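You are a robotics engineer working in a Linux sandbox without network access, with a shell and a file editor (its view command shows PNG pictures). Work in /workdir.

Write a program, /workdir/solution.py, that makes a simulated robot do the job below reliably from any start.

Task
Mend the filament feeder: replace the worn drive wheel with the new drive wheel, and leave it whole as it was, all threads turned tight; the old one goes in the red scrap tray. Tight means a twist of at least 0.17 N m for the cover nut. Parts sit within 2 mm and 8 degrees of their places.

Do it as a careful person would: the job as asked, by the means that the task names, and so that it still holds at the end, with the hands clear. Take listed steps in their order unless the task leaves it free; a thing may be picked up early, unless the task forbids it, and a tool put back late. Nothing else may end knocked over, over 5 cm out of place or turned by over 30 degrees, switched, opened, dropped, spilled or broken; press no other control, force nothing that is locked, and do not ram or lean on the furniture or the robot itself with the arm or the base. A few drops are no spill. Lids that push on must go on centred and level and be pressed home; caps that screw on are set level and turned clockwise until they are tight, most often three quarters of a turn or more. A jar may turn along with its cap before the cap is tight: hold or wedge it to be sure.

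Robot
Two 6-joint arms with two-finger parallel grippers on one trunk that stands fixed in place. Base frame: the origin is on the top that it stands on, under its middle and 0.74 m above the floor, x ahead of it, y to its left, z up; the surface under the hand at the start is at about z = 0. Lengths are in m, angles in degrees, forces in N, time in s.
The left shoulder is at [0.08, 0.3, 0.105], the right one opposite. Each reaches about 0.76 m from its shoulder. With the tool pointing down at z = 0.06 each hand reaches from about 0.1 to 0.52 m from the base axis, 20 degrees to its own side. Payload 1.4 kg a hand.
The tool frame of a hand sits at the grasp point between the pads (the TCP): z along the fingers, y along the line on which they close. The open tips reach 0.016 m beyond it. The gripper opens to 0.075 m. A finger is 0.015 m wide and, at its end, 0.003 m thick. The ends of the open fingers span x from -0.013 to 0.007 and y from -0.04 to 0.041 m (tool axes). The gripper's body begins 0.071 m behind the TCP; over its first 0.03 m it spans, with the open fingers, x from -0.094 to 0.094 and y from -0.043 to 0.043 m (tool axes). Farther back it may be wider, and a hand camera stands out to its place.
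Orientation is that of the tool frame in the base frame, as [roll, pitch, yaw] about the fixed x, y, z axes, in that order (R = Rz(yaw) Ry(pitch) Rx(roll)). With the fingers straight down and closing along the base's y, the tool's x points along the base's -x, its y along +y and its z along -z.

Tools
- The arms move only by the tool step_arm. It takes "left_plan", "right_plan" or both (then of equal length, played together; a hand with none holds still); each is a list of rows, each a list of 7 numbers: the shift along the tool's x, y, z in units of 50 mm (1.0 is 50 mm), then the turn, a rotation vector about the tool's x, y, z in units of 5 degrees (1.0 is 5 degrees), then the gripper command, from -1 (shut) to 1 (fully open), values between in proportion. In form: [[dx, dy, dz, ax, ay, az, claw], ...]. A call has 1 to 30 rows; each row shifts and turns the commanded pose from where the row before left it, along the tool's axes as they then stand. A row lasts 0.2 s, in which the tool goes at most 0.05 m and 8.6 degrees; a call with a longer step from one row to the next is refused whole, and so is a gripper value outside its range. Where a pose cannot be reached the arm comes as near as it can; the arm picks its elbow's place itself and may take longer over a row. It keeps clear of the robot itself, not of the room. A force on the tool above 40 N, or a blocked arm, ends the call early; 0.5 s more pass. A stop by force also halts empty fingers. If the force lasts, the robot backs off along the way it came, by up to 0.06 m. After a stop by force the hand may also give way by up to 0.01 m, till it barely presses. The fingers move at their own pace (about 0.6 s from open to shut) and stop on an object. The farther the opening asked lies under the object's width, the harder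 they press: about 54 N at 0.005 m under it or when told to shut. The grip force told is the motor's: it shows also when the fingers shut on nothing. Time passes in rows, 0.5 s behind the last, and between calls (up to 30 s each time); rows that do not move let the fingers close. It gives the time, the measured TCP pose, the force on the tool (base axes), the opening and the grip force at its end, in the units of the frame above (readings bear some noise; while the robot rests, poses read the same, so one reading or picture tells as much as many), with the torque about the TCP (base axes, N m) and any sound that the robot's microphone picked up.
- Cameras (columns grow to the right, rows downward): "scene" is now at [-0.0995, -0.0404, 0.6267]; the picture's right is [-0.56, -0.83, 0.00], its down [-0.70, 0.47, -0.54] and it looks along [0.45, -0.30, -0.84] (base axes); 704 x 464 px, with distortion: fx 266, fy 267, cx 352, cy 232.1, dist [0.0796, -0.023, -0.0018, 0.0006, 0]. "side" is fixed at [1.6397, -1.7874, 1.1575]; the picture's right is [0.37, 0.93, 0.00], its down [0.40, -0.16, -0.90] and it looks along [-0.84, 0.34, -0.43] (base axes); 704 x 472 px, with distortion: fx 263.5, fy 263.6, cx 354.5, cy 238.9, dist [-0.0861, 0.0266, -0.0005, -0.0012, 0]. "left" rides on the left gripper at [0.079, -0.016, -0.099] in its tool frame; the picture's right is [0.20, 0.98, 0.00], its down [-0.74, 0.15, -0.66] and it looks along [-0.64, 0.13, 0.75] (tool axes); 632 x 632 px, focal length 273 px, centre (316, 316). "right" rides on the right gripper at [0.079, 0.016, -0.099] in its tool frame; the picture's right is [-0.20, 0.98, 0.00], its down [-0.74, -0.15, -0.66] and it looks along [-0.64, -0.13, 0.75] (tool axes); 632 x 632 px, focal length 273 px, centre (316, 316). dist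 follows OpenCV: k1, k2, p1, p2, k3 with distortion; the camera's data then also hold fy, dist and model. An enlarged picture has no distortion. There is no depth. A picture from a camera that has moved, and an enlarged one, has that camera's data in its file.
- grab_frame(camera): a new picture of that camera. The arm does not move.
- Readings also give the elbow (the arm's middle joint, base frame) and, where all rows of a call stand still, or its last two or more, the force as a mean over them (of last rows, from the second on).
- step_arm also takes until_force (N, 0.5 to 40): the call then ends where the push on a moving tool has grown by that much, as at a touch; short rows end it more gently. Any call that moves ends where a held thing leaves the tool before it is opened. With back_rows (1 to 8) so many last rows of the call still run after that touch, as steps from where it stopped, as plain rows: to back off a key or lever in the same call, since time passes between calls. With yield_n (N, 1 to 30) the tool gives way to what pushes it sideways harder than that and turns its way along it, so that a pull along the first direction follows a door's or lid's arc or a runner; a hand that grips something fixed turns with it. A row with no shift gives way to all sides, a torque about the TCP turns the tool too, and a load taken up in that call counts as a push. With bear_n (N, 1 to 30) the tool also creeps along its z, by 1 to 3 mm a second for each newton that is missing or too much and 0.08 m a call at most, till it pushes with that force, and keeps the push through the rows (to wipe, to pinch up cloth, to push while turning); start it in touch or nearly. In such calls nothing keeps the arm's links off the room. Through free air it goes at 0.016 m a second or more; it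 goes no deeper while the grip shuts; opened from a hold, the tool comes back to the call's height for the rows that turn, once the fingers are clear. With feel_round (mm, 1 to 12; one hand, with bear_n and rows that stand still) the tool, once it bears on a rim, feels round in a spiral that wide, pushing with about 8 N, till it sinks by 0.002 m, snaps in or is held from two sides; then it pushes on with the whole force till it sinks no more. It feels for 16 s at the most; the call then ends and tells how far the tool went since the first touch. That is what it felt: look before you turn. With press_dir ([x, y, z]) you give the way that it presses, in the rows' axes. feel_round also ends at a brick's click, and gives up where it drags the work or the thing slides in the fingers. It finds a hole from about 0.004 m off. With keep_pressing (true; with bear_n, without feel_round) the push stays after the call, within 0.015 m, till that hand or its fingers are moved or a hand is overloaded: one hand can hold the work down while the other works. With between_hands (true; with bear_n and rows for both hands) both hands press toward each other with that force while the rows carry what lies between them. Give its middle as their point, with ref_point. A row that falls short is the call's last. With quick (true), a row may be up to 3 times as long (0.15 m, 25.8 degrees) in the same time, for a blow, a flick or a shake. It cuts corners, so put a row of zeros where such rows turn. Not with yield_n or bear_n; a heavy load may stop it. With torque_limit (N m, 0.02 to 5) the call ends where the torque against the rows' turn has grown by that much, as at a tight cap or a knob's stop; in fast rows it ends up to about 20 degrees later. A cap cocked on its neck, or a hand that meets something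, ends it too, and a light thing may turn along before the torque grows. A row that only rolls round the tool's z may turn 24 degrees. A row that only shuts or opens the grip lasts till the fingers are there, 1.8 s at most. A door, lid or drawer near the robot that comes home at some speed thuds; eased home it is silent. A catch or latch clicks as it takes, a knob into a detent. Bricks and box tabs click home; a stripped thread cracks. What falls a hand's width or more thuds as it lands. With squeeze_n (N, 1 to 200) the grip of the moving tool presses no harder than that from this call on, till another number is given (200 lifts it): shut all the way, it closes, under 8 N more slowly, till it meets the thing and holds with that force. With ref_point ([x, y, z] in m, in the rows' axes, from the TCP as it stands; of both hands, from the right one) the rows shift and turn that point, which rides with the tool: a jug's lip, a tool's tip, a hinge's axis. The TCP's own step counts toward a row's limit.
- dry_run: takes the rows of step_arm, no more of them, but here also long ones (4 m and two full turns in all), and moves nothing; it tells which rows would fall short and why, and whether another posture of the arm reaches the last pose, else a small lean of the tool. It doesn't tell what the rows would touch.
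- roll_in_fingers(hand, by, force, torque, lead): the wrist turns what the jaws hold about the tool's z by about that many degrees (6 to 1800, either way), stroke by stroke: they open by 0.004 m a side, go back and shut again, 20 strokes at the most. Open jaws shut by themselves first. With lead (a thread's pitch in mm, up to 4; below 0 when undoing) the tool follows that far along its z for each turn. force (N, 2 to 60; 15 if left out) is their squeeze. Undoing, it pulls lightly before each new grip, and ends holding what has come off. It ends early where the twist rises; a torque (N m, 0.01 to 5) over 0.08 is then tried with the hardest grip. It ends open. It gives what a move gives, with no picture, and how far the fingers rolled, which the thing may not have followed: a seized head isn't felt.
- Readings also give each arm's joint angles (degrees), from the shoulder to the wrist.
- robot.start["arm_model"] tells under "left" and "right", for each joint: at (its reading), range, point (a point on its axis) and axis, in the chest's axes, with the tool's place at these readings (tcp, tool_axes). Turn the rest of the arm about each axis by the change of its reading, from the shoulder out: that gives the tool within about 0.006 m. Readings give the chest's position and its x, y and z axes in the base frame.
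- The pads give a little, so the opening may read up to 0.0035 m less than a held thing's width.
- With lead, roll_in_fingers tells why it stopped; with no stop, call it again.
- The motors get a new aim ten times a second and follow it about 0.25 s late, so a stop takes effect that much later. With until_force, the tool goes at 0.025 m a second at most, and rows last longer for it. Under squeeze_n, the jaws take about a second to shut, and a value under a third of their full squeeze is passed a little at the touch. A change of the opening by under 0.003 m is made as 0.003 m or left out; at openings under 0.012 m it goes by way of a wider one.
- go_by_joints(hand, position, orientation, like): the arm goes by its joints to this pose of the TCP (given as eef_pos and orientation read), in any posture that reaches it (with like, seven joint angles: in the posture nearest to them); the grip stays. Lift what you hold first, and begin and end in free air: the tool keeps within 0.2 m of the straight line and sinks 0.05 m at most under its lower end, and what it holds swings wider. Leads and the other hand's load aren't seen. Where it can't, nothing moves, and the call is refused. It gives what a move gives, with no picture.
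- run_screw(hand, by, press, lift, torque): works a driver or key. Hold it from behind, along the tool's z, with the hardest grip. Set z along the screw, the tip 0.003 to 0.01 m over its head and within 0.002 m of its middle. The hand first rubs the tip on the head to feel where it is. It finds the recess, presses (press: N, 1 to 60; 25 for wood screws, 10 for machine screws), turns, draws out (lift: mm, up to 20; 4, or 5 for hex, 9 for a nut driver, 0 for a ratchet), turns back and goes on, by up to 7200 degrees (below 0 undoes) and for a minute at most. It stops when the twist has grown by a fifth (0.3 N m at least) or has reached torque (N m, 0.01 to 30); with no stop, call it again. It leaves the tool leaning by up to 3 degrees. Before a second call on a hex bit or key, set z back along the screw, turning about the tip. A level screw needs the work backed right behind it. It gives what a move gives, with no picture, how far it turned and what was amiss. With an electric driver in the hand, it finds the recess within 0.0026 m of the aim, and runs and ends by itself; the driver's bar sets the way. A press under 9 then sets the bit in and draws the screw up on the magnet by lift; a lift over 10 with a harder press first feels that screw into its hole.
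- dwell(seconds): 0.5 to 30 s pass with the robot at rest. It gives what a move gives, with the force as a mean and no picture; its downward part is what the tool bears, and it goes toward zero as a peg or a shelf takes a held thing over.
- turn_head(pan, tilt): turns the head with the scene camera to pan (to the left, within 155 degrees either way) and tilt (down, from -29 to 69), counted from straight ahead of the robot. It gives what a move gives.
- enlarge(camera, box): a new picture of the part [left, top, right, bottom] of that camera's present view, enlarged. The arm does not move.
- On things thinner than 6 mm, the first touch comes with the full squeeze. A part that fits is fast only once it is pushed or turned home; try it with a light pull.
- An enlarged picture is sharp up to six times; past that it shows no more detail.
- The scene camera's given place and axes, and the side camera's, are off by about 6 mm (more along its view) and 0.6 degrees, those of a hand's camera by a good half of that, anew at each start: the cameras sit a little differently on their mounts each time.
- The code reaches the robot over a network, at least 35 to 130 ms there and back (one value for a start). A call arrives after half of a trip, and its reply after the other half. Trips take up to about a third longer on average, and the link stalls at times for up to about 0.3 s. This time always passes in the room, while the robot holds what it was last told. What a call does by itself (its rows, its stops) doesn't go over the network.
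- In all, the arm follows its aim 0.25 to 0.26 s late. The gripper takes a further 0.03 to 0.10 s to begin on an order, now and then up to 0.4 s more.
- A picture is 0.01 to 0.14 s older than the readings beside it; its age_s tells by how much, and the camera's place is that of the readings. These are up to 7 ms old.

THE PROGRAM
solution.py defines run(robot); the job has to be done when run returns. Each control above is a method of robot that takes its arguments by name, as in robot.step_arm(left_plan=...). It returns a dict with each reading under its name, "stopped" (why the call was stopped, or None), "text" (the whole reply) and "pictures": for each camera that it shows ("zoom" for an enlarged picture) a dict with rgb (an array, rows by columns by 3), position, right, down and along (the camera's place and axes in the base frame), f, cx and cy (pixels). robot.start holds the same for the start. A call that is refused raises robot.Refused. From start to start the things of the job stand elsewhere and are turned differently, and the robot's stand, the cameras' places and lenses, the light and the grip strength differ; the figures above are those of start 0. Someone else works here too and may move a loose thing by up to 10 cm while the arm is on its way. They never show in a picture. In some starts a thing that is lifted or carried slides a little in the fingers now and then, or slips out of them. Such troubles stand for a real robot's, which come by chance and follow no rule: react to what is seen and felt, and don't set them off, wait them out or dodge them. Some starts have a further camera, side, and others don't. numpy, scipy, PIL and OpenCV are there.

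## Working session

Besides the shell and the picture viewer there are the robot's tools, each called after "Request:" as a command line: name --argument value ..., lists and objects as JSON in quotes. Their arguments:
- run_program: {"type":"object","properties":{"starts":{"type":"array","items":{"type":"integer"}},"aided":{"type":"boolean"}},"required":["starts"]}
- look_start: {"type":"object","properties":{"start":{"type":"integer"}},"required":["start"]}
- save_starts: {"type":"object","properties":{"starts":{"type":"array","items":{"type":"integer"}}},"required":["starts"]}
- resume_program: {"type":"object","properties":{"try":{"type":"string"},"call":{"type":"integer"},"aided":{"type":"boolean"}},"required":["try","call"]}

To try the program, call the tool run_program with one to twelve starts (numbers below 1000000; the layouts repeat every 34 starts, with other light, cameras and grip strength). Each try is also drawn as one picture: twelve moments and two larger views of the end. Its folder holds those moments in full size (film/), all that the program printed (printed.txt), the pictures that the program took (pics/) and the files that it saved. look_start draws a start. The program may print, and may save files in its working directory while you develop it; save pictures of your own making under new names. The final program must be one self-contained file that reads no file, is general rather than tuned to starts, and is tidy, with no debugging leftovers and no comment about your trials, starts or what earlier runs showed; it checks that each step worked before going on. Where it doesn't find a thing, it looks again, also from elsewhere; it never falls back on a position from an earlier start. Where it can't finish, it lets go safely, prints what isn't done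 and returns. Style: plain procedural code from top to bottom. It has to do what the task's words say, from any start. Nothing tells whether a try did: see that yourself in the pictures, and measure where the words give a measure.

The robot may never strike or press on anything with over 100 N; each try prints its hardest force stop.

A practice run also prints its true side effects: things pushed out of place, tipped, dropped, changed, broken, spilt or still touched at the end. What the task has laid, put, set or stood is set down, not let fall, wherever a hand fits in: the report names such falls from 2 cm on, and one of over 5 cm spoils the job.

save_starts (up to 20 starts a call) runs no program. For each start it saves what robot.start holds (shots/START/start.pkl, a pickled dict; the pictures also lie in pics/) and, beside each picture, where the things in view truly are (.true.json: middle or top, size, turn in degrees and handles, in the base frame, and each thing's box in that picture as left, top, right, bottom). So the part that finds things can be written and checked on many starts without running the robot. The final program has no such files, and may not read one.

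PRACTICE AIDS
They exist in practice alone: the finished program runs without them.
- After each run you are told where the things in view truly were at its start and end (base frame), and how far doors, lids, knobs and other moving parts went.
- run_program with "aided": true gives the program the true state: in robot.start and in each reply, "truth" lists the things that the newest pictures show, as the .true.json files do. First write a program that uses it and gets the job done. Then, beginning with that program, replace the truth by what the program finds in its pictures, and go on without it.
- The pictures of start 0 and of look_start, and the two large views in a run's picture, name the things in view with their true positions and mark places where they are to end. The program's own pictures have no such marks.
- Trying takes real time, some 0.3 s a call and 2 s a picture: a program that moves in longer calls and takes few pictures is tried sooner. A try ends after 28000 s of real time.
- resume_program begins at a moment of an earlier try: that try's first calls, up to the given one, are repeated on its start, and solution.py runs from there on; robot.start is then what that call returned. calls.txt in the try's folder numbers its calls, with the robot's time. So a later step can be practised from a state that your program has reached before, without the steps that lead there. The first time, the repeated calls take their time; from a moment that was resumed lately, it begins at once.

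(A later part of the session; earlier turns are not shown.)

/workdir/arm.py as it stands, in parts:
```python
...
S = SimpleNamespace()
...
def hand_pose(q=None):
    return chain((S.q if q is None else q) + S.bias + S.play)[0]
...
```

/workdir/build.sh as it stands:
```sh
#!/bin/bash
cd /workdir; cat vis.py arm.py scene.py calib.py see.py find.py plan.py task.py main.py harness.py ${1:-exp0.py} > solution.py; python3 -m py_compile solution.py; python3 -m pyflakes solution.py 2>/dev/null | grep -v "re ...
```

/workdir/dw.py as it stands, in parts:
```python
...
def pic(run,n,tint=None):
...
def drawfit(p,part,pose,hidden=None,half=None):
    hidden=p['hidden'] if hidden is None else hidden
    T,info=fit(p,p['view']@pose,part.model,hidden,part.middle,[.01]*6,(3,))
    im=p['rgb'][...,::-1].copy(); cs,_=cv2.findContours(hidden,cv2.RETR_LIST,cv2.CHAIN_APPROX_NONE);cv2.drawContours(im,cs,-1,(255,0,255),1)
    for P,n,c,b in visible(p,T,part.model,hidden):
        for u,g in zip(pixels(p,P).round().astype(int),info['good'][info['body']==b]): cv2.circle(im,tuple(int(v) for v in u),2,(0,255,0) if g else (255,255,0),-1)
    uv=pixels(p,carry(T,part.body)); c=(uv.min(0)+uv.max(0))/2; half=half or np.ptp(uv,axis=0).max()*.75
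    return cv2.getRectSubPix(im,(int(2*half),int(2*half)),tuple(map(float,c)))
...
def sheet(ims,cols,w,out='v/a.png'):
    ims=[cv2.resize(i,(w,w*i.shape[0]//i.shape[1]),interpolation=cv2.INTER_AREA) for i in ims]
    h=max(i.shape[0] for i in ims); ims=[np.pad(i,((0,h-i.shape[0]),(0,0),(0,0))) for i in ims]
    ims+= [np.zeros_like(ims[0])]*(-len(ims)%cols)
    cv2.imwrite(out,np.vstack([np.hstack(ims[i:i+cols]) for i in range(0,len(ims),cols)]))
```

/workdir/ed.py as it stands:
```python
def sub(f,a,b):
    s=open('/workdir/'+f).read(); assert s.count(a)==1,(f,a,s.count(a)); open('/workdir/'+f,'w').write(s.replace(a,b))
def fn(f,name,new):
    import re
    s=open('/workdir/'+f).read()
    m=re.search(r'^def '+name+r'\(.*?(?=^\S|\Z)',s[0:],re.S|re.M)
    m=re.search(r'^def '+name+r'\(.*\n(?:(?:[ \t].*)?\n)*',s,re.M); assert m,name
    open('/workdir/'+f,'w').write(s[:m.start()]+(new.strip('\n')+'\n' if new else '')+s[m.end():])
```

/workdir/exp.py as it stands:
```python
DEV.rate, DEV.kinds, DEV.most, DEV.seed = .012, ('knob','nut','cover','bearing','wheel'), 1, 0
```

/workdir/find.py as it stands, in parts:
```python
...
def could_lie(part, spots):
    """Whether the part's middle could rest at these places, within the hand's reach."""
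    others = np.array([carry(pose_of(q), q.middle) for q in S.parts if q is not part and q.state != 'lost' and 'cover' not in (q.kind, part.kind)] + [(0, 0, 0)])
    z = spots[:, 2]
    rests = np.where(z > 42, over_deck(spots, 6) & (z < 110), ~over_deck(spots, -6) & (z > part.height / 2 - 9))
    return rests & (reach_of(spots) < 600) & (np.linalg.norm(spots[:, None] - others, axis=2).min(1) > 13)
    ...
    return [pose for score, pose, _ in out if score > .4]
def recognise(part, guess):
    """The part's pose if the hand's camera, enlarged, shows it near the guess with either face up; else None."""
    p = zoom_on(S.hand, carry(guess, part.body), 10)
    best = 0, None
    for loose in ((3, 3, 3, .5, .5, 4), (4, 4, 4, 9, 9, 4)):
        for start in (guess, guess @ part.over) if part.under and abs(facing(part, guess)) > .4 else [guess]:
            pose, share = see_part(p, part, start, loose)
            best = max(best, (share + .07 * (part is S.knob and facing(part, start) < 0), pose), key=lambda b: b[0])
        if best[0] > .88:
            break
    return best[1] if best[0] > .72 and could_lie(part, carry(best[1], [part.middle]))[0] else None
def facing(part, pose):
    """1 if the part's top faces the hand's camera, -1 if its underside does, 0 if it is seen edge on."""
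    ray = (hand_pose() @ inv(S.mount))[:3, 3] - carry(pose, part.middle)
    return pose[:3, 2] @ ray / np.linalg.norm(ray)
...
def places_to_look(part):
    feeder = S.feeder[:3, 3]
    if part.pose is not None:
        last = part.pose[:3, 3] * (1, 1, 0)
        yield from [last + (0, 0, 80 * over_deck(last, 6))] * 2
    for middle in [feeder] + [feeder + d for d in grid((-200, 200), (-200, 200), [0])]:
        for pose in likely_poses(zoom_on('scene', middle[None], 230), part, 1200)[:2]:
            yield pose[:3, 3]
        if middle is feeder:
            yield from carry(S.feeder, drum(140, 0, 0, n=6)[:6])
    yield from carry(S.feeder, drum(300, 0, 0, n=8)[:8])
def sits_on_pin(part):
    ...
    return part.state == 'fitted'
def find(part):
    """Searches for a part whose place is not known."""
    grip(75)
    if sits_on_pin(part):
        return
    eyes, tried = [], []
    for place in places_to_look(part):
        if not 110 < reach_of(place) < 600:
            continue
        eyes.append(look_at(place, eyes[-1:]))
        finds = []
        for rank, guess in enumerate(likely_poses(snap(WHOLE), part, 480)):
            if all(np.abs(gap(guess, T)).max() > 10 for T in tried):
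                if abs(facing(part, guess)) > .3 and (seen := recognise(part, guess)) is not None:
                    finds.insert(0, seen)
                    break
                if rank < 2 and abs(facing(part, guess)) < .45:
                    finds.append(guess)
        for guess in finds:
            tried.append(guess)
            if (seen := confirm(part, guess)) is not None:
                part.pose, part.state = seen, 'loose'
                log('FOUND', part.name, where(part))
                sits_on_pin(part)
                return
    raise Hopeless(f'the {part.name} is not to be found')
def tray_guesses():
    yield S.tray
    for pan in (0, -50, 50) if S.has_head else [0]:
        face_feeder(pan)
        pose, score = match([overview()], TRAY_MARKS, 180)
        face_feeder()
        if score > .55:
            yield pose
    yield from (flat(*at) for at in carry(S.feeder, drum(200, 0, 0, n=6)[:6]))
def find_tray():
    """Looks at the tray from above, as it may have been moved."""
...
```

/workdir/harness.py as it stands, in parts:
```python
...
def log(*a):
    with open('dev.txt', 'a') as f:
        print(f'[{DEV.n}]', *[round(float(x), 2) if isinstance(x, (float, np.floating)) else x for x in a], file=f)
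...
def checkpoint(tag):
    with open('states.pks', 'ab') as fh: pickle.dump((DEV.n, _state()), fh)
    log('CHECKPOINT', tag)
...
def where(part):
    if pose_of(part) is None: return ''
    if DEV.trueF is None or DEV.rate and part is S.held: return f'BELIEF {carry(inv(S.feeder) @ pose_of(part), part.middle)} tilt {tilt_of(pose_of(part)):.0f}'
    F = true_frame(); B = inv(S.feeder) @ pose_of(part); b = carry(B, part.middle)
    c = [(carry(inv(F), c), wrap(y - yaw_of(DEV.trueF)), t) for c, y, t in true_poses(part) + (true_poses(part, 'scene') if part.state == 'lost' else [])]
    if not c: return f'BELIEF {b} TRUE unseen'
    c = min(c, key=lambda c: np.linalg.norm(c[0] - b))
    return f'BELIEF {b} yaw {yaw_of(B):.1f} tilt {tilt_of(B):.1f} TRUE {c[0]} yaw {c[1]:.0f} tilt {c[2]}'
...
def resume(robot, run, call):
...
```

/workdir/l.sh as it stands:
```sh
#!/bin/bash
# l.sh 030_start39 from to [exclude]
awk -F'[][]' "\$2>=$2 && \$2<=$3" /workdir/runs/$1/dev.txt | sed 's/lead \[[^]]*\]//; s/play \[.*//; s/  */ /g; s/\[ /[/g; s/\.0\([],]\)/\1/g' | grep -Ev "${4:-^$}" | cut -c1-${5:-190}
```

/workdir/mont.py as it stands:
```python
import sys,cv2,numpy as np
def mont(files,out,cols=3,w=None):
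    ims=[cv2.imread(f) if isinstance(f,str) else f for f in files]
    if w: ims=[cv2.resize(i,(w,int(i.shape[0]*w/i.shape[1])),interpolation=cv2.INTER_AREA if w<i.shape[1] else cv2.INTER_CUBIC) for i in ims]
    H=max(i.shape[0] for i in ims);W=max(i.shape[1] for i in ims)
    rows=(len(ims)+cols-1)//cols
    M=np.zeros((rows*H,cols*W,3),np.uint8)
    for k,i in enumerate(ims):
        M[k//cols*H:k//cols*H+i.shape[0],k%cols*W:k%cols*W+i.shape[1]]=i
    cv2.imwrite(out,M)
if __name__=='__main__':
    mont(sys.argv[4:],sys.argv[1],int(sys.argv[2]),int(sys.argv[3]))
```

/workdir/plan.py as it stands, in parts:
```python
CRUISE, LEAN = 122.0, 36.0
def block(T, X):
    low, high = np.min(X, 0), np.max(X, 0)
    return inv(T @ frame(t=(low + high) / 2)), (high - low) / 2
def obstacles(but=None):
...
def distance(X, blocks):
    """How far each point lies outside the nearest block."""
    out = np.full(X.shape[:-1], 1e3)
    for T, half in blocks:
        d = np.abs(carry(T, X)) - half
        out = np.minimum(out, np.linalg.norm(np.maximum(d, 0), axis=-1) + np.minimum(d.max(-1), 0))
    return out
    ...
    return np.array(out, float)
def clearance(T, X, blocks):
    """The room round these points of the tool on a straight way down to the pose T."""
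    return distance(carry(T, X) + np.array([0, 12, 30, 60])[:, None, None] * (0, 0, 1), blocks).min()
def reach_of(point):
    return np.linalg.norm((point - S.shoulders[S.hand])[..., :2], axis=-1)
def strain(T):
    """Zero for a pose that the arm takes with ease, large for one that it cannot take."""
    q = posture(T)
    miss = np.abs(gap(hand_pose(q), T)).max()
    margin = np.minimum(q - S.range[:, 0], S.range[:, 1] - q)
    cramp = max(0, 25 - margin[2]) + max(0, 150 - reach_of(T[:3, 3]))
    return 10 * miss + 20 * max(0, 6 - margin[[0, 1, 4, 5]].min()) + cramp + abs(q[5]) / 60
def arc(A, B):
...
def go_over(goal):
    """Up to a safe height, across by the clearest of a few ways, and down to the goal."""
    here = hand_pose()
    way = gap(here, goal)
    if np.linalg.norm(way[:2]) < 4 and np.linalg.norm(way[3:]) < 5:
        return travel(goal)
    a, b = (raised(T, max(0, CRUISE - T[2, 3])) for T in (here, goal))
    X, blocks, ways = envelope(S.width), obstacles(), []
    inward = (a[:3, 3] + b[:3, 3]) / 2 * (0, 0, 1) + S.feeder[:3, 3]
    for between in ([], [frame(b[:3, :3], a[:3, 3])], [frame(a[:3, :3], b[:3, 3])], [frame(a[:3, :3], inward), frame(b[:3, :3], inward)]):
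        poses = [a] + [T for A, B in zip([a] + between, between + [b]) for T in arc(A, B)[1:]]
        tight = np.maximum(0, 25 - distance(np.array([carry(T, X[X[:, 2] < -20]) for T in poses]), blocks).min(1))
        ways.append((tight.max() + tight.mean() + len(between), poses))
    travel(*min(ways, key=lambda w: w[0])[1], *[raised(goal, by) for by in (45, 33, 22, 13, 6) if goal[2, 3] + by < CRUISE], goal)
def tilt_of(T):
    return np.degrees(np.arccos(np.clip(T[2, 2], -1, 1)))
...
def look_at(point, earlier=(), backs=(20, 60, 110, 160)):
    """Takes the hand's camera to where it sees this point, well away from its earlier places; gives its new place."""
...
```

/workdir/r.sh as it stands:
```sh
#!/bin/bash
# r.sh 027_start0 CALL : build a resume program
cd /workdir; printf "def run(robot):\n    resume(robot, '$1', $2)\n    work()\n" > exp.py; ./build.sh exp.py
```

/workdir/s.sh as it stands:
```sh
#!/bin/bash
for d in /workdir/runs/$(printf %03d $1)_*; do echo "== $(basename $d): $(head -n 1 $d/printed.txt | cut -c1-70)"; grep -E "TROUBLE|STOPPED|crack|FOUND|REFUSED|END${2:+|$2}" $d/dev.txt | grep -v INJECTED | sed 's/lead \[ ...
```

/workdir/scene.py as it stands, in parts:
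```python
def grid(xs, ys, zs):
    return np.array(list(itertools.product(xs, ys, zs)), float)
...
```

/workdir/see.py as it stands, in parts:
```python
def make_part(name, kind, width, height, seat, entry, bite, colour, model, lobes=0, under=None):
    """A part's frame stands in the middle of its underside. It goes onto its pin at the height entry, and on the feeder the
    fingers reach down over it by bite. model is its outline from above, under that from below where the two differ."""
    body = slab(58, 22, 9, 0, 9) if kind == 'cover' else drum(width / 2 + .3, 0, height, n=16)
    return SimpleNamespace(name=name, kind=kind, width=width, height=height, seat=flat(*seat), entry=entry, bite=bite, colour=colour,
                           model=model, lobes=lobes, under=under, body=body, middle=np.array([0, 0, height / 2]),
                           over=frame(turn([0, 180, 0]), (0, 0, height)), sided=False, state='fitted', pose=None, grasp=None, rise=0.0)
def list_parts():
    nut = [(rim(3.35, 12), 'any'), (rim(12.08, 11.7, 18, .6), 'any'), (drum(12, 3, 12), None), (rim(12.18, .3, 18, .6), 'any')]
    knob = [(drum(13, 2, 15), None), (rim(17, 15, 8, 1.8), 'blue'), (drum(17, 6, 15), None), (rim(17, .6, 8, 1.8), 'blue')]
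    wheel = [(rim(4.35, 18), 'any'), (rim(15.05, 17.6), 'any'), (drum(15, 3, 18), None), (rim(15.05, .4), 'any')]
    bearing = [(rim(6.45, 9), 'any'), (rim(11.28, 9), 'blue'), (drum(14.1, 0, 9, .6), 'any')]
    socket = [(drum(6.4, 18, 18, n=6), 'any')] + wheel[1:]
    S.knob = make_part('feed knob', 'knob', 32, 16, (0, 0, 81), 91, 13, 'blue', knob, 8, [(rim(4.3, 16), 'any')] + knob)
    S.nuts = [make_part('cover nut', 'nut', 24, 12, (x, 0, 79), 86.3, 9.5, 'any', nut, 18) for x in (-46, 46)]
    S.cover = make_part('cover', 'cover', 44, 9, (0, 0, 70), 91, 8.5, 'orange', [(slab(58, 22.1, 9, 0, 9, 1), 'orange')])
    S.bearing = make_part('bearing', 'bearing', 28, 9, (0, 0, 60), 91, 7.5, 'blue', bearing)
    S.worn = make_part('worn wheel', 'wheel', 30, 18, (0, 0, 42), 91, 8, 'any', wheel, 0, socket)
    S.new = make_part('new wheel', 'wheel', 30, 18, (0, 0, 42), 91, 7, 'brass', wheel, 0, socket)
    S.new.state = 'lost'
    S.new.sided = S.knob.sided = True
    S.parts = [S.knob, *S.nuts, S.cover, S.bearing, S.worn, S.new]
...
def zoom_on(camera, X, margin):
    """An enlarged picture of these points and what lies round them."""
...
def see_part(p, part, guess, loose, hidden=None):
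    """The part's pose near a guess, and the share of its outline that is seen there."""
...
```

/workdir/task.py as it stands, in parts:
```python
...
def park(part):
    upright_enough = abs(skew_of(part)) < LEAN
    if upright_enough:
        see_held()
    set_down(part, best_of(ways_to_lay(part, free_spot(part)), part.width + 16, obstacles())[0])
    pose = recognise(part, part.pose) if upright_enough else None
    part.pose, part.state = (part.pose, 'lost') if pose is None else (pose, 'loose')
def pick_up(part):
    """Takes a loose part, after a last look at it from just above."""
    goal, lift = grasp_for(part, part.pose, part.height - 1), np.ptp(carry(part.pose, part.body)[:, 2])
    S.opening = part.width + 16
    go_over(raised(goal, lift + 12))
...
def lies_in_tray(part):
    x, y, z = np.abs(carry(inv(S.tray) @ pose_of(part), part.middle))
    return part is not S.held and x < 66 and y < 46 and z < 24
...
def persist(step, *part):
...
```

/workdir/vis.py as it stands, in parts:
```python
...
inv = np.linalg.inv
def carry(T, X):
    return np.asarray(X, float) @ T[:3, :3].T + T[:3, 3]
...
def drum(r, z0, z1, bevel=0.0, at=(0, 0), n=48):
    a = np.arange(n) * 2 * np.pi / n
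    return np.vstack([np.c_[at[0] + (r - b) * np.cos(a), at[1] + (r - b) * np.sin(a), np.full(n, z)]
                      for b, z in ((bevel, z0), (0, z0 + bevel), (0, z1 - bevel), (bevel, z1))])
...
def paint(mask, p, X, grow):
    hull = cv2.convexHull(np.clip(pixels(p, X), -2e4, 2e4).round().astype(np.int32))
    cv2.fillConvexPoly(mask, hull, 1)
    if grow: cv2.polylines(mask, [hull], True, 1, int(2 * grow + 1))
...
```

```bash
cd /workdir && cat > e1.py <<'EOF'
from ed import *
sub('see.py', "drum(6.4, 18, 18, n=6)", "drum(8.4, 18, 18, n=6)")
sub('see.py', "knob = [(drum(13, 2, 15), None)", "knob = [(drum(15, 2, 12), None)")
sub('see.py', "grasp=None, rise=0.0)", "grasp=None, rise=0.0, found_at=-1e9)")
fn('find.py', 'recognise', '''
def hide_screens(p, part, pose):
    """Masks the things that stand between the camera and the part; gives the share of the part that is then hidden."""
    for T, half in obstacles(part):
        middle, eye = carry(T @ pose, part.middle), (T @ inv(p['view']))[:3, 3]
        nearest, corners = np.clip(middle, -half, half), carry(p['view'] @ inv(T), grid(*zip(-half, half)))
        if half.max() < 80 and corners[:, 2].min() > 20 and (eye - nearest) @ (middle - nearest) < 0:
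            paint(p['hidden'], p, corners, 2)
    area = np.zeros_like(p['hidden'])
    paint(area, p, carry(p['view'] @ pose, part.body), 0)
    return (area & p['hidden']).sum() / (area.sum() + 1)
def recognise(part, guess):
    """The part's pose if the hand's camera, enlarged, shows it near the guess with either face up; else None."""
    p = zoom_on(S.hand, carry(guess, part.body), 10)
    if hide_screens(p, part, guess) > .6:
        return None
    best = 0, None
    for loose in ((3, 3, 3, .5, .5, 4), (4, 4, 4, 9, 9, 4)):
        for start in (guess, guess @ part.over) if part.under and abs(facing(part, guess)) > .4 else [guess]:
            pose, share = see_part(p, part, start, loose)
            best = max(best, (share + .07 * (part is S.knob and facing(part, start) < 0), pose), key=lambda b: b[0])
        if best[0] > .88:
            break
    return best[1] if best[0] > .72 and could_lie(part, carry(best[1], [part.middle]))[0] else None
''')
sub('find.py', "part.pose, part.state = seen, 'loose'", "part.pose, part.state, part.found_at = seen, 'loose', S.reply['time']")
sub('find.py', "if not 110 < reach_of(place) < 600:", "if place[0] < -30 or not 110 < reach_of(place) < 600:")
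sub('find.py', """        if middle is feeder:
""", """        if middle is feeder:
            yield carry(S.tray, (0, 0, 20))
""")
sub('task.py', """    pose = recognise(part, part.pose)
    if pose is None:
        part.state = 'lost'
""", """    pose = recognise(part, part.pose)
    if pose is None and S.reply['time'] < part.found_at + 40:
        pose = part.pose
    if pose is None:
        part.state = 'lost'
""")
fn('plan.py', 'clearance', '''
def with_wrist(T, X):
    """These points of the tool at the pose T, and points on the wrist's motor, which stands out away from the shoulder."""
    wrist = carry(T, (-44, 0, -170))
    motor = wrist + (wrist - S.shoulders[S.hand]) * (55, 55, 0) / reach_of(wrist)
    return np.vstack([carry(T, X), motor + WRIST_MOTOR])
def clearance(T, X, blocks):
    """The room round these points of the tool on a straight way down to the pose T."""
    return distance(with_wrist(T, X) + np.array([0, 12, 30, 60])[:, None, None] * (0, 0, 1), blocks).min()
''')
sub('plan.py', "CRUISE, LEAN = 122.0, 36.0\n", "CRUISE, LEAN = 122.0, 36.0\nWRIST_MOTOR = drum(38, -40, 90, n=8)[8:24]\n")
sub('plan.py', "np.array([carry(T, X[X[:, 2] < -20]) for T in poses])", "np.array([with_wrist(T, X[X[:, 2] < -20]) for T in poses])")
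sub('plan.py', "max(0, 150 - reach_of(T[:3, 3]))\n", "max(0, 150 - reach_of(T[:3, 3])) + max(0, abs(q[0]) - 95)\n")
EOF
python3 e1.py && ./s.sh 34 | head -120
```

```text
== 034_start161: Stopped, as the hand could not get where it was sent. Not done: remove
[37] FOUND new wheel [-160 58 11] tilt 0 TRUE [-157 55 9] tilt 0
[54] T feed knob left the fingers [-0 -0 112] tilt 0 TRUE [0 0 90] tilt 0
[183] T cover nut left the fingers [-22 -107 31] tilt 0 TRUE [9 -46 20] tilt 90
[260] T hand could not get where it was sent [-22 -107 31] tilt 0 TRUE [9 -46 20] tilt 90
[363] T hand could not get where it was sent [-22 -107 31] TRUE unseen
[368] T hand could not get where it was sent [-22 -107 31] TRUE unseen
[376] REFUSED go_by_joints it found no way there; nothing moved
[379] REFUSED go_by_joints it found no way there; nothing moved
[382] REFUSED go_by_joints it found no way there; nothing moved
[382] END 874 12
== 034_start39: The feeder is mended and the worn wheel is in the scrap tray.
[31] FOUND new wheel [-87 -71 8] tilt 1 TRUE [-85 -73 9] tilt 0
[50] T feed knob left the fingers [-52 49 111] tilt 0 TRUE [-19 16 87] tilt 0
[58] FOUND feed knob [-18 14 86] tilt 0 TRUE [-19 16 87] tilt 0
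[270] T cover nut left the fingers [62 -107 59] tilt 0 TRUE [30 -160 6] tilt 180
[291] FOUND cover nut [29 -160 6] tilt 2 TRUE [30 -160 6] tilt 180
[330] T bearing left the fingers [98 -119 14] tilt 0 TRUE [98 -105 5] tilt 0
[338] FOUND bearing [98 -106 5] tilt 0 TRUE [98 -105 5] tilt 0
[447] T new wheel left the fingers [2 1 96] tilt 0 TRUE [-23 -8 51] tilt 0
[462] FOUND new wheel [-22 -9 52] tilt 0 TRUE [-23 -8 51] tilt 0
[468] T new wheel is not where it was [-22 -9 52] tilt 0 TRUE [-23 -8 51] tilt 0
[476] FOUND new wheel [-23 -9 51] tilt 0 TRUE [-23 -8 51] tilt 0
[559] T hand could not get where it was sent [-0 0 94] tilt 0
[604] T cover left the fingers [86 105 108] tilt 6 TRUE [87 116 4] tilt 0
[612] FOUND cover [88 115 3] tilt 0 TRUE [87 116 4] tilt 0
[941] END 1752 0
== 034_start44: The feeder is mended and the worn wheel is in the scrap tray.
[32] FOUND new wheel [-213 74 9] tilt 0 TRUE [-213 74 9] tilt 0
[50] T feed knob left the fingers [-46 -118 96] tilt 0 TRUE [-37 -127 8] tilt 0
[58] FOUND feed knob [-37 -129 9] tilt 0 TRUE [-37 -127 8] tilt 0
[230] T hand could not get where it was sent [60 -118 10] tilt 1
[296] T worn wheel left the fingers [-223 -104 112] tilt 12 TRUE [-205 -97 13] tilt 0
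[304] FOUND worn wheel [-205 -97 17] tilt 1 TRUE [-205 -97 13] tilt 0
[333] T new wheel left the fingers [-0 0 78] tilt 0 TRUE [0 -0 51] tilt 0
[371] T hand could not get where it was sent [-1 0 65] tilt 1
[506] T hand could not get where it was sent [-45 -1 84] tilt 0
[784] END 1653 0
== 034_start56: Stopped, as the cover nut is not where it was. Not done: refit the cov
[33] FOUND new wheel [90 -0 5] tilt 1 TRUE [89 -2 9] tilt 0
[247] T cover nut left the fingers [22 57 107] tilt 1 TRUE [22 43 14] tilt 0
[255] FOUND cover nut [22 45 13] tilt 0 TRUE [22 43 14] tilt 0
[272] T cover left the fingers [-12 155 111] tilt 0 TRUE [-12 148 4] tilt 0
[280] FOUND cover [-12 150 3] tilt 0 TRUE [-12 148 4] tilt 0
[319] T worn wheel left the fingers [-190 12 116] tilt 12 TRUE [-173 -47 19] tilt 90
[405] FOUND worn wheel [-169 -46 17] tilt 89 TRUE [-173 -47 19] tilt 90
[410] T worn wheel is not where it was [-169 -46 17] tilt 89 TRUE [-173 -47 19] tilt 90
[451] FOUND worn wheel [-169 -45 18] tilt 91 TRUE [-173 -47 19] tilt 90
[455] T worn wheel is not in the tray [-169 -45 18] tilt 91 TRUE [-173 -47 19] tilt 90
[503] FOUND worn wheel [-170 -45 18] tilt 91 TRUE [-173 -47 19] tilt 90
[553] T fingers missed the new wheel [0 -0 61] tilt 0 TRUE [-0 -0 51] tilt 0
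[662] T cover nut left the fingers [-52 104 110] tilt 0 TRUE [-91 88 6] tilt 0
[670] FOUND cover nut [-90 90 -0] tilt 0 TRUE [-91 88 6] tilt 0
[792] T cover nut is not where it was [22 45 13] tilt 0 TRUE [22 43 14] tilt 0
[801] FOUND cover nut [22 44 12] tilt 0 TRUE [22 43 14] tilt 0
[807] T cover nut is not where it was [22 44 12] tilt 0 TRUE [22 43 14] tilt 0
[816] FOUND cover nut [22 44 12] tilt 0 TRUE [22 43 14] tilt 0
[822] T cover nut is not where it was [22 44 12] tilt 0 TRUE [22 43 14] tilt 0
[831] FOUND cover nut [22 45 13] tilt 0 TRUE [22 43 14] tilt 0
[846] FOUND cover nut [22 44 12] tilt 0 TRUE [22 43 14] tilt 0
[855] END 1951 3
== 034_start57: The feeder is mended and the worn wheel is in the scrap tray.
[33] FOUND new wheel [-119 58 9] tilt 0 TRUE [-116 57 9] tilt 0
[50] T feed knob left the fingers [-117 -58 77] tilt 0 TRUE [-115 -61 8] tilt 0
[58] FOUND feed knob [-115 -62 8] tilt 0 TRUE [-115 -61 8] tilt 0
[245] T hand could not get where it was sent [121 -86 6] tilt 1
[407] T cover left the fingers [0 -1 99] tilt 0 TRUE [0 0 75] tilt 1
[449] T hand could not get where it was sent [-46 0 85] tilt 1
[575] T cover nut left the fingers [99 -92 79] tilt 0 TRUE [94 -82 6] tilt 0
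[583] FOUND cover nut [94 -82 4] tilt 3 TRUE [94 -82 6] tilt 0
[703] T feed knob is not where it was [-115 -62 8] tilt 0 TRUE [-123 -124 8] tilt 0
[711] FOUND feed knob [-126 -124 9] tilt 1 TRUE [-123 -124 8] tilt 0
[736] FOUND feed knob [-118 -86 8] tilt 0 TRUE [-117 -86 8] tilt 0
[770] T hand could not get where it was sent [-0 -0 86] tilt 1
[809] END 1678 0
== 034_start60: Stopped, as the new wheel lies the other way round. Not done: refit th
[33] FOUND new wheel [-101 76 10] tilt 0 TRUE [-101 79 9] tilt 0
[223] T cover nut left the fingers [128 41 108] tilt 0 TRUE [138 32 6] tilt 0
[231] FOUND cover nut [140 34 5] tilt 0 TRUE [138 32 6] tilt 0
[305] T new wheel is not where it was [-101 79 10] tilt 0 TRUE [-163 151 9] tilt 0
[313] FOUND new wheel [-167 151 13] tilt 0 TRUE [-163 151 9] tilt 0
[332] T new wheel left the fingers [-57 45 111] tilt 1 TRUE [-198 178 9] tilt 180
[353] T hand could not get where it was sent [-57 45 111] tilt 1 TRUE [-198 178 9] tilt 180
[363] FOUND new wheel [-202 180 14] tilt 178 TRUE [-198 178 9] tilt 180
[367] T new wheel lies the other way round [-203 181 15] tilt 1 TRUE [-198 178 9] tilt 180
[394] T new wheel lies the other way round [-230 18 13] tilt 179 TRUE [-226 17 9] tilt 180
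[399] END 936 7
== 034_start61: Stopped, as the new wheel is not to be found. Not done: refit the new 
[31] FOUND new wheel [-11 70 7] tilt 0 TRUE [-10 71 9] tilt 0
[310] T new wheel left the fingers [0 -1 111] tilt 0 TRUE [-398 1605 -725] tilt 90
[421] END 998 7
== 034_start62: The feeder is mended and the worn wheel is in the scrap tray.
[32] FOUND new wheel [-7 -72 9] tilt 0 TRUE [-5 -73 9] tilt 0
[230] T cover nut left the fingers [114 -27 107] TRUE unseen
[238] FOUND cover nut [105 -63 4] TRUE unseen
[253] T cover left the fingers [202 14 72] TRUE unseen
[261] FOUND cover [204 8 5] TRUE unseen
[282] T bearing left the fingers [-0 -4 110] TRUE unseen
[294] FOUND bearing [-76 -89 4] TRUE unseen
[316] T new wheel is not where it was [-6 -70 9] TRUE unseen
[324] FOUND new wheel [-6 -70 8] TRUE unseen
[358] T new wheel left the fingers [252 -94 112] TRUE unseen
[366] FOUND new wheel [248 -90 10] TRUE unseen
[425] T hand could not get where it was sent [-76 -91 10] tilt 0
[752] END 1586 0
== 034_start63: Stopped, as the cover nut is not where it was. Not done: refit the cov
[32] FOUND new wheel [-64 95 7] tilt 0 TRUE [-62 93 9] tilt 0
[129] T cover nut left the fingers [-62 1 107] tilt 0 TRUE [45 0 85] tilt 0
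[142] FOUND cover nut [-92 93 3] tilt 0 TRUE [-92 93 6] tilt 180
[229] T cover nut left the fingers [95 -38 111] tilt 0 TRUE [89 -28 6] tilt 0
[237] FOUND cover nut [91 -29 6] tilt 0 TRUE [89 -28 6] tilt 0
[252] T hand could not get where it was sent [58 -107 13] tilt 0
[294] T worn wheel left the fingers [-230 -40 99] tilt 7 TRUE [-240 -33 19] tilt 90
[301] FOUND worn wheel [-238 -32 20] tilt 92 TRUE [-240 -33 19] tilt 90
[360] T hand could not get where it was sent [0 -0 49] tilt 0
[436] T cover left the fingers [-0 0 99] tilt 0 TRUE [0 0 74] tilt 0
[465] T cover nut left the fingers [-50 0 110] tilt 2 TRUE [-53 -66 6] tilt 180
[489] FOUND cover nut [-51 -67 6] tilt 0 TRUE [-53 -66 6] tilt 180
[493] T cover nut is not where it was [-51 -67 6] tilt 0 TRUE [-53 -66 6] tilt 180
[501] FOUND cover nut [-54 -67 4] tilt 0 TRUE [-53 -66 6] tilt 180
```

```bash
cd /workdir && cat > t15.py <<'EOF'
import sys
exec(open('dw.py').read())
import io, contextlib
cases=[('34.56',791,'nut'),('34.56',806,'nut'),('34.63',492,'nut'),('34.39',467,'new'),('34.60',366,'new'),('34.60',393,'new'),('34.56',409,'worn'),('34.56',454,'worn'),('34.62',315,'new')]
ims=[]
for run,n,k in cases:
    p=pic(run,n)
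    zoom_on=lambda *a: p
    if k=='nut':
        part=min([q for q in S.nuts if q.state=='loose'],key=lambda q: np.linalg.norm(q.pose[:2,3]-hand_pose()[:2,3]))
    else: part=getattr(S,k)
    print(run,n,p['e']['n'],k,carry(inv(S.feeder)@part.pose,part.middle))
    r=recognise(part,part.pose)
    print('   ->',None if r is None else (carry(inv(S.feeder)@r,part.middle),tilt_of(r)))
    ims.append(drawfit(p,part,part.pose if r is None else r))
sheet(ims,5,260)
EOF
python3 t15.py
```

```text
34.56 791 790 nut [22.86 45.66 13.86]
   -> None
34.56 806 805 nut [22.22 44.66 12.64]
   -> None
34.63 492 491 nut [-51.72 -67.07   6.31]
see cover nut 0.8041958041958042 115 [ 0.58  0.19 -0.06  0.15  0.09 -3.09]
see cover nut 0.8661971830985915 123 [ 0.57  0.34 -0.27  2.61 -1.43 -5.91]
   -> (array([-51.57, -67.72,   6.04]), np.float64(2.7143789759774024))
34.39 467 466 new [-22.07  -9.68  52.26]
see new wheel 0.8535353535353535 169 [ 2.08 -2.84 -0.93 -0.19  0.11  0.  ]
see new wheel 0.5636363636363636 124 [ 1.47 -0.73 -3.92 -0.15  0.13 -0.77]
see new wheel 0.8535353535353535 169 [ 1.82 -2.26 -1.82  0.44  0.21  0.  ]
see new wheel 0.5644444444444444 127 [ 1.48 -1.17 -3.32 -0.76  0.79 -0.18]
   -> (array([-25.32,  -8.35,  51.33]), np.float64(0.25351668137053845))
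34.60 366 366 new [-202.12  180.48   14.65]
see new wheel 0.9747292418772563 270 [-1.1  -0.56  1.18 -0.42  0.19  1.74]
see new wheel 0.8211382113821138 202 [-1.   -0.71  1.24 -0.46  0.06 -0.  ]
   -> (array([-203.21,  180.99,   15.86]), np.float64(178.25245796192698))
34.60 393 393 new [-233.23   19.23   15.28]
see new wheel 0.7211155378486056 181 [ 2.08  0.92 -4.76  0.22 -0.03  0.  ]
see new wheel 0.7326388888888888 211 [ 2.08  0.92 -4.77  0.21 -0.03  5.48]
see new wheel 0.717741935483871 178 [ 2.12  0.91 -4.83  0.28 -0.14  0.  ]
see new wheel 0.9898648648648649 293 [  1.5    2.19  -1.34   0.88  -0.15 -11.31]
   -> (array([-230.65,   18.74,   13.88]), np.float64(179.38788641742278))
34.56 409 408 worn [-169.96  -46.94   17.68]
see worn wheel 0.6687898089171974 105 [ 4.47 -2.44 -3.54  0.18  0.69  0.  ]
see worn wheel 0.697986577181208 104 [ 3.75 -1.66 -3.43  0.51  1.43 -0.  ]
   -> None
34.56 454 453 worn [-169.96  -45.3    18.1 ]
see worn wheel 0.6729559748427673 107 [ 5.77 -2.09 -1.07 -0.17  0.71 -0.  ]
see worn wheel 0.4315068493150685 63 [ 0.51  1.3  -0.66 -0.43 -6.37 -0.  ]
   -> None
34.62 315 314 new [ -6.78 -70.26   9.64]
   -> None
```

View /workdir/v/a.png

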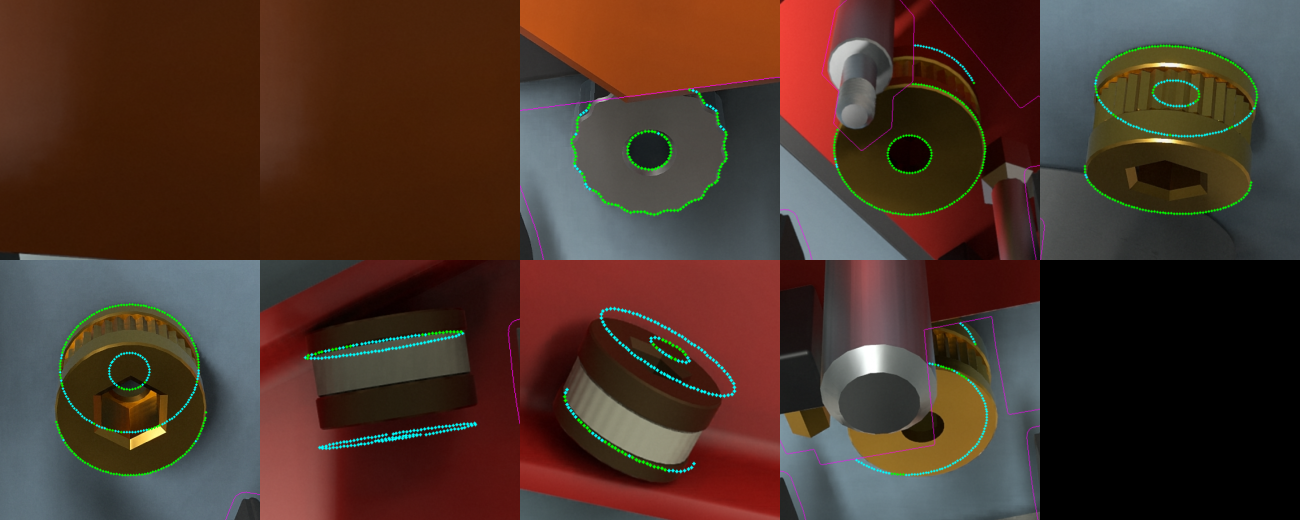

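```bash
cd /workdir && cat > e1.py <<'EOF'
from ed import *
sub('task.py', "if pose is None and S.reply['time'] < part.found_at + 40:", "if pose is None and just_found(part):")
sub('task.py', """        find(part)
        find_tray()
    if not lies_in_tray(part):
""", """        find(part)
    if just_found(part):
        find_tray()
        if lies_in_tray(part):
            return
    if not lies_in_tray(part):
""")
sub('find.py', "def tray_guesses():", """def just_found(part):
    return S.reply['time'] < part.found_at + 40
def tray_guesses():""")
EOF
python3 e1.py; grep -n CHECKPOINT runs/034_start60/dev.txt | tail -6; ./r.sh 034_start60 353
```

```text
143:[305] CHECKPOINT trouble
155:[326] CHECKPOINT new wheel held
158:[332] CHECKPOINT trouble
192:[353] CHECKPOINT trouble
217:[367] CHECKPOINT trouble
238:[394] CHECKPOINT trouble
```

Request:
resume_program --try "034_start60" --call 353 --aided true

```text
start 60: the program ran to its end; ended at 1776 s after 479 calls; force stops 0; side effects: none; picture: runs/035_start60/film.png
truly, at the start (base frame, m): new drive wheel middle [0.125, 0.104, 0.009], turned -104.0 degrees; feeder cover middle [0.25, 0.135, 0.074], turned -128.0 degrees; cover nut middle [0.278, 0.171, 0.085], turned -128.0 degrees; cover nut middle [0.222, 0.099, 0.085], turned -128.0 degrees; feed knob middle [0.25, 0.135, 0.089], turned -128.0 degrees; red scrap tray top [0.205, -0.07, 0.003], turned -119.0 degrees; notepad middle [0.237, -0.451, 0.004], turned -40.0 degrees; red scrap tray middle [0.205, -0.07, 0.015], turned -119.0 degrees; leaflet middle [0.562, 0.039, 0.133], turned -118.0 degrees
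truly, at the end (base frame, m): new drive wheel middle [0.25, 0.135, 0.051], turned 53.0 degrees; feeder cover middle [0.25, 0.135, 0.074], turned -128.0 degrees; cover nut middle [0.278, 0.171, 0.085], turned 24.0 degrees; cover nut middle [0.222, 0.099, 0.085], turned -12.0 degrees; feed knob middle [0.25, 0.135, 0.089], turned -128.0 degrees; worn drive wheel middle [0.206, -0.067, 0.013], turned 140.0 degrees; red scrap tray top [0.205, -0.07, 0.003], turned -119.0 degrees; notepad middle [0.237, -0.451, 0.004], turned -40.0 degrees; red scrap tray middle [0.205, -0.07, 0.015], turned -119.0 degrees; leaflet middle [0.562, 0.039, 0.133], turned -118.0 degrees
The feeder is mended and the worn wheel is in the scrap tray.
```

```bash
cd /workdir && ./l.sh 035_start60 353 470 "feeder|down" 200 | head -70
```

```text
[353] CHECKPOINT next
[357] likely new wheel [(0.56, [-194, 179, 17], 90), (0.53, [-198, 179, 11], 0), (0.52, [-29, 21, 95], 90), (0.52, [-191, 173, 17], 90), (0.45, [-202, 181, 17], 90), (0.45, [-188, 172, 11], 0)]
[358] see new wheel 0.27 72 [1.7 -2.58 1.78 0.05 -0.1 -0. ]
[358] see new wheel 0.33 102 [1.94 -2.97 2.15 0.03 -0.18 -3.25]
[358] see new wheel 0.38 96 [-3.84 1.4 2.55 -2.79 5.59 -0. ]
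[358] see new wheel 0.4 119 [-1.53 1.68 0.75 -2.27 6.86 1.72]
[359] see new wheel 0.75 197 [-0.91 0.69 -0.41 0.07 -0. -0. ]
[359] see new wheel 0.9 280 [-0.65 0.92 -0.24 0.12 0.02 -10.75]
[362] see new wheel 0.88 115 [0.06 -1.81 0.51 -0.2 -0.03 -10.58]
[362] see new wheel 0.79 89 [0.43 -1.75 0.49 -0.15 0. -0. ]
[363] FOUND new wheel BELIEF [-198.95 178.74 11.21] yaw 130.8 tilt 179.9 TRUE [-198.17 178.93 9. ] yaw -21 tilt 180
[367] see new wheel 0.91 230 [-4.07 1.8 1.11 0.05 0.14 -2.08]
[367] see new wheel 0.85 176 [-4.15 2.33 -2.56 -0.01 0.05 0. ]
[373] closed new wheel tip [-199.55 182.3 14.03] lean [-22.13 25.12] yaw 130.4 w 28.9 F [0.3 -0.4 0.7] M [0.02 -0.02 0.01] j6 65
[375] spot new wheel 27.3 [-228. 24. 0.]
[388] likely new wheel [(0.66, [-229, 33, 17], 90), (0.57, [-226, 16, 17], 90), (0.53, [-228, 21, 11], 0), (0.42, [-231, 43, 11], 0), (0.4, [-215, 44, 17], 90), (0.39, [-242, 46, 17], 90)]
[389] see new wheel 0.31 44 [1.19 2.37 2.86 0.03 0.01 -0. ]
[389] see new wheel 0.32 52 [-1.16 0.33 -2.22 -0.01 -0. 1.03]
[389] see new wheel 0.26 36 [2.61 -2.37 1.1 -9.5 3.83 -0. ]
[389] see new wheel 0.38 59 [0.13 6.2 -0.23 3.45 8.59 -0.16]
[390] see new wheel 0.38 56 [2.08 0.98 -2.82 0.01 -0.02 0. ]
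[390] see new wheel 0.31 54 [2.37 1.03 -2.03 0.01 0.05 0.12]
[390] see new wheel 0.43 63 [-5.06 1.51 1.99 3.07 -2.51 -0. ]
[390] see new wheel 0.36 62 [-4.89 -1.64 1.91 -1.25 -3.38 -3.68]
[391] see new wheel 0.26 38 [-0.81 3.75 -0.31 -0.03 -0.04 0. ]
[391] see new wheel 0.27 45 [1.48 4.47 -1.17 -0.01 0.02 2.18]
[391] see new wheel 0.24 34 [0.33 4.8 0.34 6.76 -0.53 0. ]
[391] see new wheel 0.3 50 [3.39 3.49 1.65 5.88 5.78 -1.58]
[393] see new wheel 0.75 88 [0.78 -1.9 0.8 -0.1 -0. -0. ]
[393] see new wheel 0.81 110 [0.29 -1.97 0.88 -0.2 0.02 4.51]
[393] see new wheel 0.88 104 [-0.02 -2.32 1.67 -2.58 -0.06 -0. ]
[393] see new wheel 0.96 130 [-0.58 -2.3 1.75 -2.59 0.68 6.12]
[394] FOUND new wheel BELIEF [-225.96 32.68 17.33] yaw -49.2 tilt 90.0 TRUE [-225.3 33.36 15. ] yaw 131 tilt 90
[397] see new wheel 0.95 208 [-2.52 5.32 1.25 0.18 -0.1 0.94]
[404] closed new wheel tip [-227.48 36.61 23.42] lean [9.25 7.59] yaw 40.8 w 29.2 F [0.5 -0.2 0. ] M [0.02 0.02 -0.01] j6 -6
[406] spot new wheel 23.69 [-240. 12. 0.]
[417] likely new wheel [(0.82, [-240, 7, 11], 0), (0.65, [-236, 6, 17], 90), (0.39, [-235, -6, 11], 0), (0.36, [-231, -8, 17], 90), (0.31, [-250, 17, 17], 90), (0.22, [-227, 24, 17], 90)]
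[418] see new wheel 0.99 153 [0.16 0.98 2.63 -0.29 0.02 -0. ]
[418] see new wheel 0.71 127 [-0.04 0.99 2.62 -0.28 -0.03 0.04]
[421] see new wheel 0.97 111 [0.79 1.21 -1.14 -0.07 -0.04 0. ]
[421] see new wheel 0.73 98 [0.25 1.38 -1.19 -0.07 -0.08 -0.04]
[422] FOUND new wheel BELIEF [-237.96 7.77 12.43] yaw -51.8 tilt 0.4 TRUE [-236.38 6.94 9. ] yaw 18 tilt 0
[425] see new wheel 1.0 257 [-2.39 -1.78 1.77 -0.3 0.08 0. ]
[425] see new wheel 0.71 213 [-1.46 -2.62 1.73 -0.33 -0.03 2.74]
[428] closed new wheel tip [-240.84 7.87 11.42] lean [-0.11 -0.21] yaw 8.1 w 29.4 F [-0.1 -0.7 0.6] M [0.01 0.02 -0.02] j6 -37
[430] see new wheel 1.0 144 [-0.13 -0.14 0.04 -0.24 -0.18 -0. ]
[430] held [-0.09 -0.05 7.17] [0.58 -0.37] 29.4
[430] CHECKPOINT new wheel held
[433] see new wheel 0.97 141 [-0.01 0. -0.02 0.05 0.02 0. ]
[433] held [-0.09 -0.05 7.18] [0.55 -0.33] 29.4
[442] aimed new wheel tip [0.2 -0.05 100.07] lean [-0.49 -0.43] yaw -180.0 w 29.4 F [2.1 -1. -0.7] M [0.04 -0.02 -0.01] j6 78 BELIEF [0.32 -0.08 102.88] yaw 120.1 tilt 0.1 TRUE [0. -0. 103.] yaw -170 
[444] sunk 76.2 tip [-0.61 1.73 82.38] lean [-0.48 -0.14] yaw -180.0 w 29.4 F [0.8 -0.9 1.2] M [0.03 0. 0. ] j6 78 BELIEF [-0.5 1.68 85.2 ] yaw 120.0 tilt 0.2 TRUE [-0.44 2.19 85. ] yaw -170 tilt 0
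[446] pushed 51.0 tip [-0.36 -0.44 57.19] lean [-0.48 -0.04] yaw -180.0 w 29.4 F [0.9 1.9 5.6] M [0.05 -0.05 -0.04] j6 78 BELIEF [-0.24 -0.5 60. ] yaw 120.0 tilt 0.3 TRUE [0. -0. 61.] yaw -170 tilt 0
[451] see new wheel 0.44 73 [-0.37 -0.28 -1.55 0.1 -0.55 -0. ]
[451] see new wheel 0.86 134 [0.64 -0.07 5.02 0.14 -0. -0. ]
[451] see new wheel 0.9 143 [0.39 -0.13 2.51 0.07 -0.02 0. ]
[451] see new wheel 0.94 152 [-0.28 -0.26 1.04 0.14 -0.36 -0. ]
[451] see new wheel 0.93 168 [-0.35 -0.27 -1.84 0.12 -0.36 -0. ]
[451] see new wheel 0.94 175 [-0.42 -0.29 -4.72 0.09 -0.34 -0. ]
[451] see new wheel 0.33 63 [-0.74 -0.31 -1.89 -0.4 -0.25 0. ]
[451] see new wheel 0.31 62 [-1.21 -0.18 -2.61 -0.03 0.02 0. ]
[451] see new wheel 0.34 64 [0.47 -0.14 1.61 -0.15 0.88 0. ]
[451] see new wheel 0.31 63 [-0.13 -0.25 -0.21 0.07 0.65 0. ]
[451] see new wheel 0.27 58 [-0.38 -0.3 -1.44 0.11 -0.59 0. ]
[451] see new wheel 0.33 79 [-1.34 -0.32 -2.56 0.41 -0.13 0. ]
[451] see new wheel 0.18 45 [-0.6 -0.04 -2.02 -0.06 -0.25 0. ]
[451] see new wheel 0.11 28 [0.11 -0.06 0.04 -0.24 0.03 0. ]
[451] see new wheel 0.2 51 [0.42 0.39 2.56 -0. -0.2 -0. ]
[451] see new wheel 0.18 45 [0.11 -0.09 0.04 0.37 0.14 -0. ]
[451] see new wheel 0.2 51 [-0.48 -0.23 -1.43 -0.09 0.15 0. ]
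```

```bash
cd /workdir && grep -n CHECKPOINT runs/033_start58/dev.txt | head -3; cat > exp.py <<'EOF'
def run(robot):
    global recognise
    resume(robot, '033_start58', CALL)
    old = recognise
    def flipped(part, guess):
        T = old(part, guess @ part.over)
        return None if T is None else T @ part.over
    recognise = flipped
    k = S.knob
    k.pose = k.pose @ k.over
    for _ in range(2):
        persist(pick_up, k); park(k); log('PARKED', where(k)); k.state = 'lost'
        if _ == 0: find(k)
    recognise = old
    eyes = []
    for _ in range(4):
        eyes.append(look_at(k.pose[:3, 3] * (1, 1, 0), eyes))
        zoom_on(S.hand, carry(k.pose, k.body), 20)
    checkpoint('flipped')
    persist(fetch, k)
    log('DONE', where(k))
EOF
```

```text
16:[27] CHECKPOINT trouble
27:[35] CHECKPOINT next
41:[54] CHECKPOINT next
```

```bash
cd /workdir && sed -i 's/CALL/54/' exp.py && ./build.sh exp.py
```

```text
(no output)
```

Request:
resume_program --try "033_start58" --call 54 --aided true

```text
start 58: the program ran to its end; ended at 327 s after 124 calls; force stops 0; side effects: feeder knob is still touched; picture: runs/036_start58/film.png
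truly, at the start (base frame, m): new drive wheel middle [0.332, -0.174, 0.009], turned -138.0 degrees; feeder cover middle [0.36, -0.289, 0.074], turned 140.0 degrees; cover nut middle [0.395, -0.319, 0.085], turned 140.0 degrees; cover nut middle [0.325, -0.26, 0.085], turned 140.0 degrees; feed knob middle [0.36, -0.289, 0.089], turned 140.0 degrees; red scrap tray top [0.185, -0.172, 0.003], turned 146.0 degrees; red scrap tray middle [0.185, -0.172, 0.015], turned 146.0 degrees; leaflet middle [0.232, -0.564, 0.133], turned 128.0 degrees
truly, at the end (base frame, m): new drive wheel middle [0.332, -0.174, 0.009], turned -138.0 degrees; feeder cover middle [0.36, -0.289, 0.074], turned 140.0 degrees; feed knob middle [0.207, -0.057, 0.028], turned 50.0 degrees; red scrap tray top [0.185, -0.172, 0.003], turned 146.0 degrees; red scrap tray middle [0.185, -0.172, 0.015], turned 146.0 degrees
```

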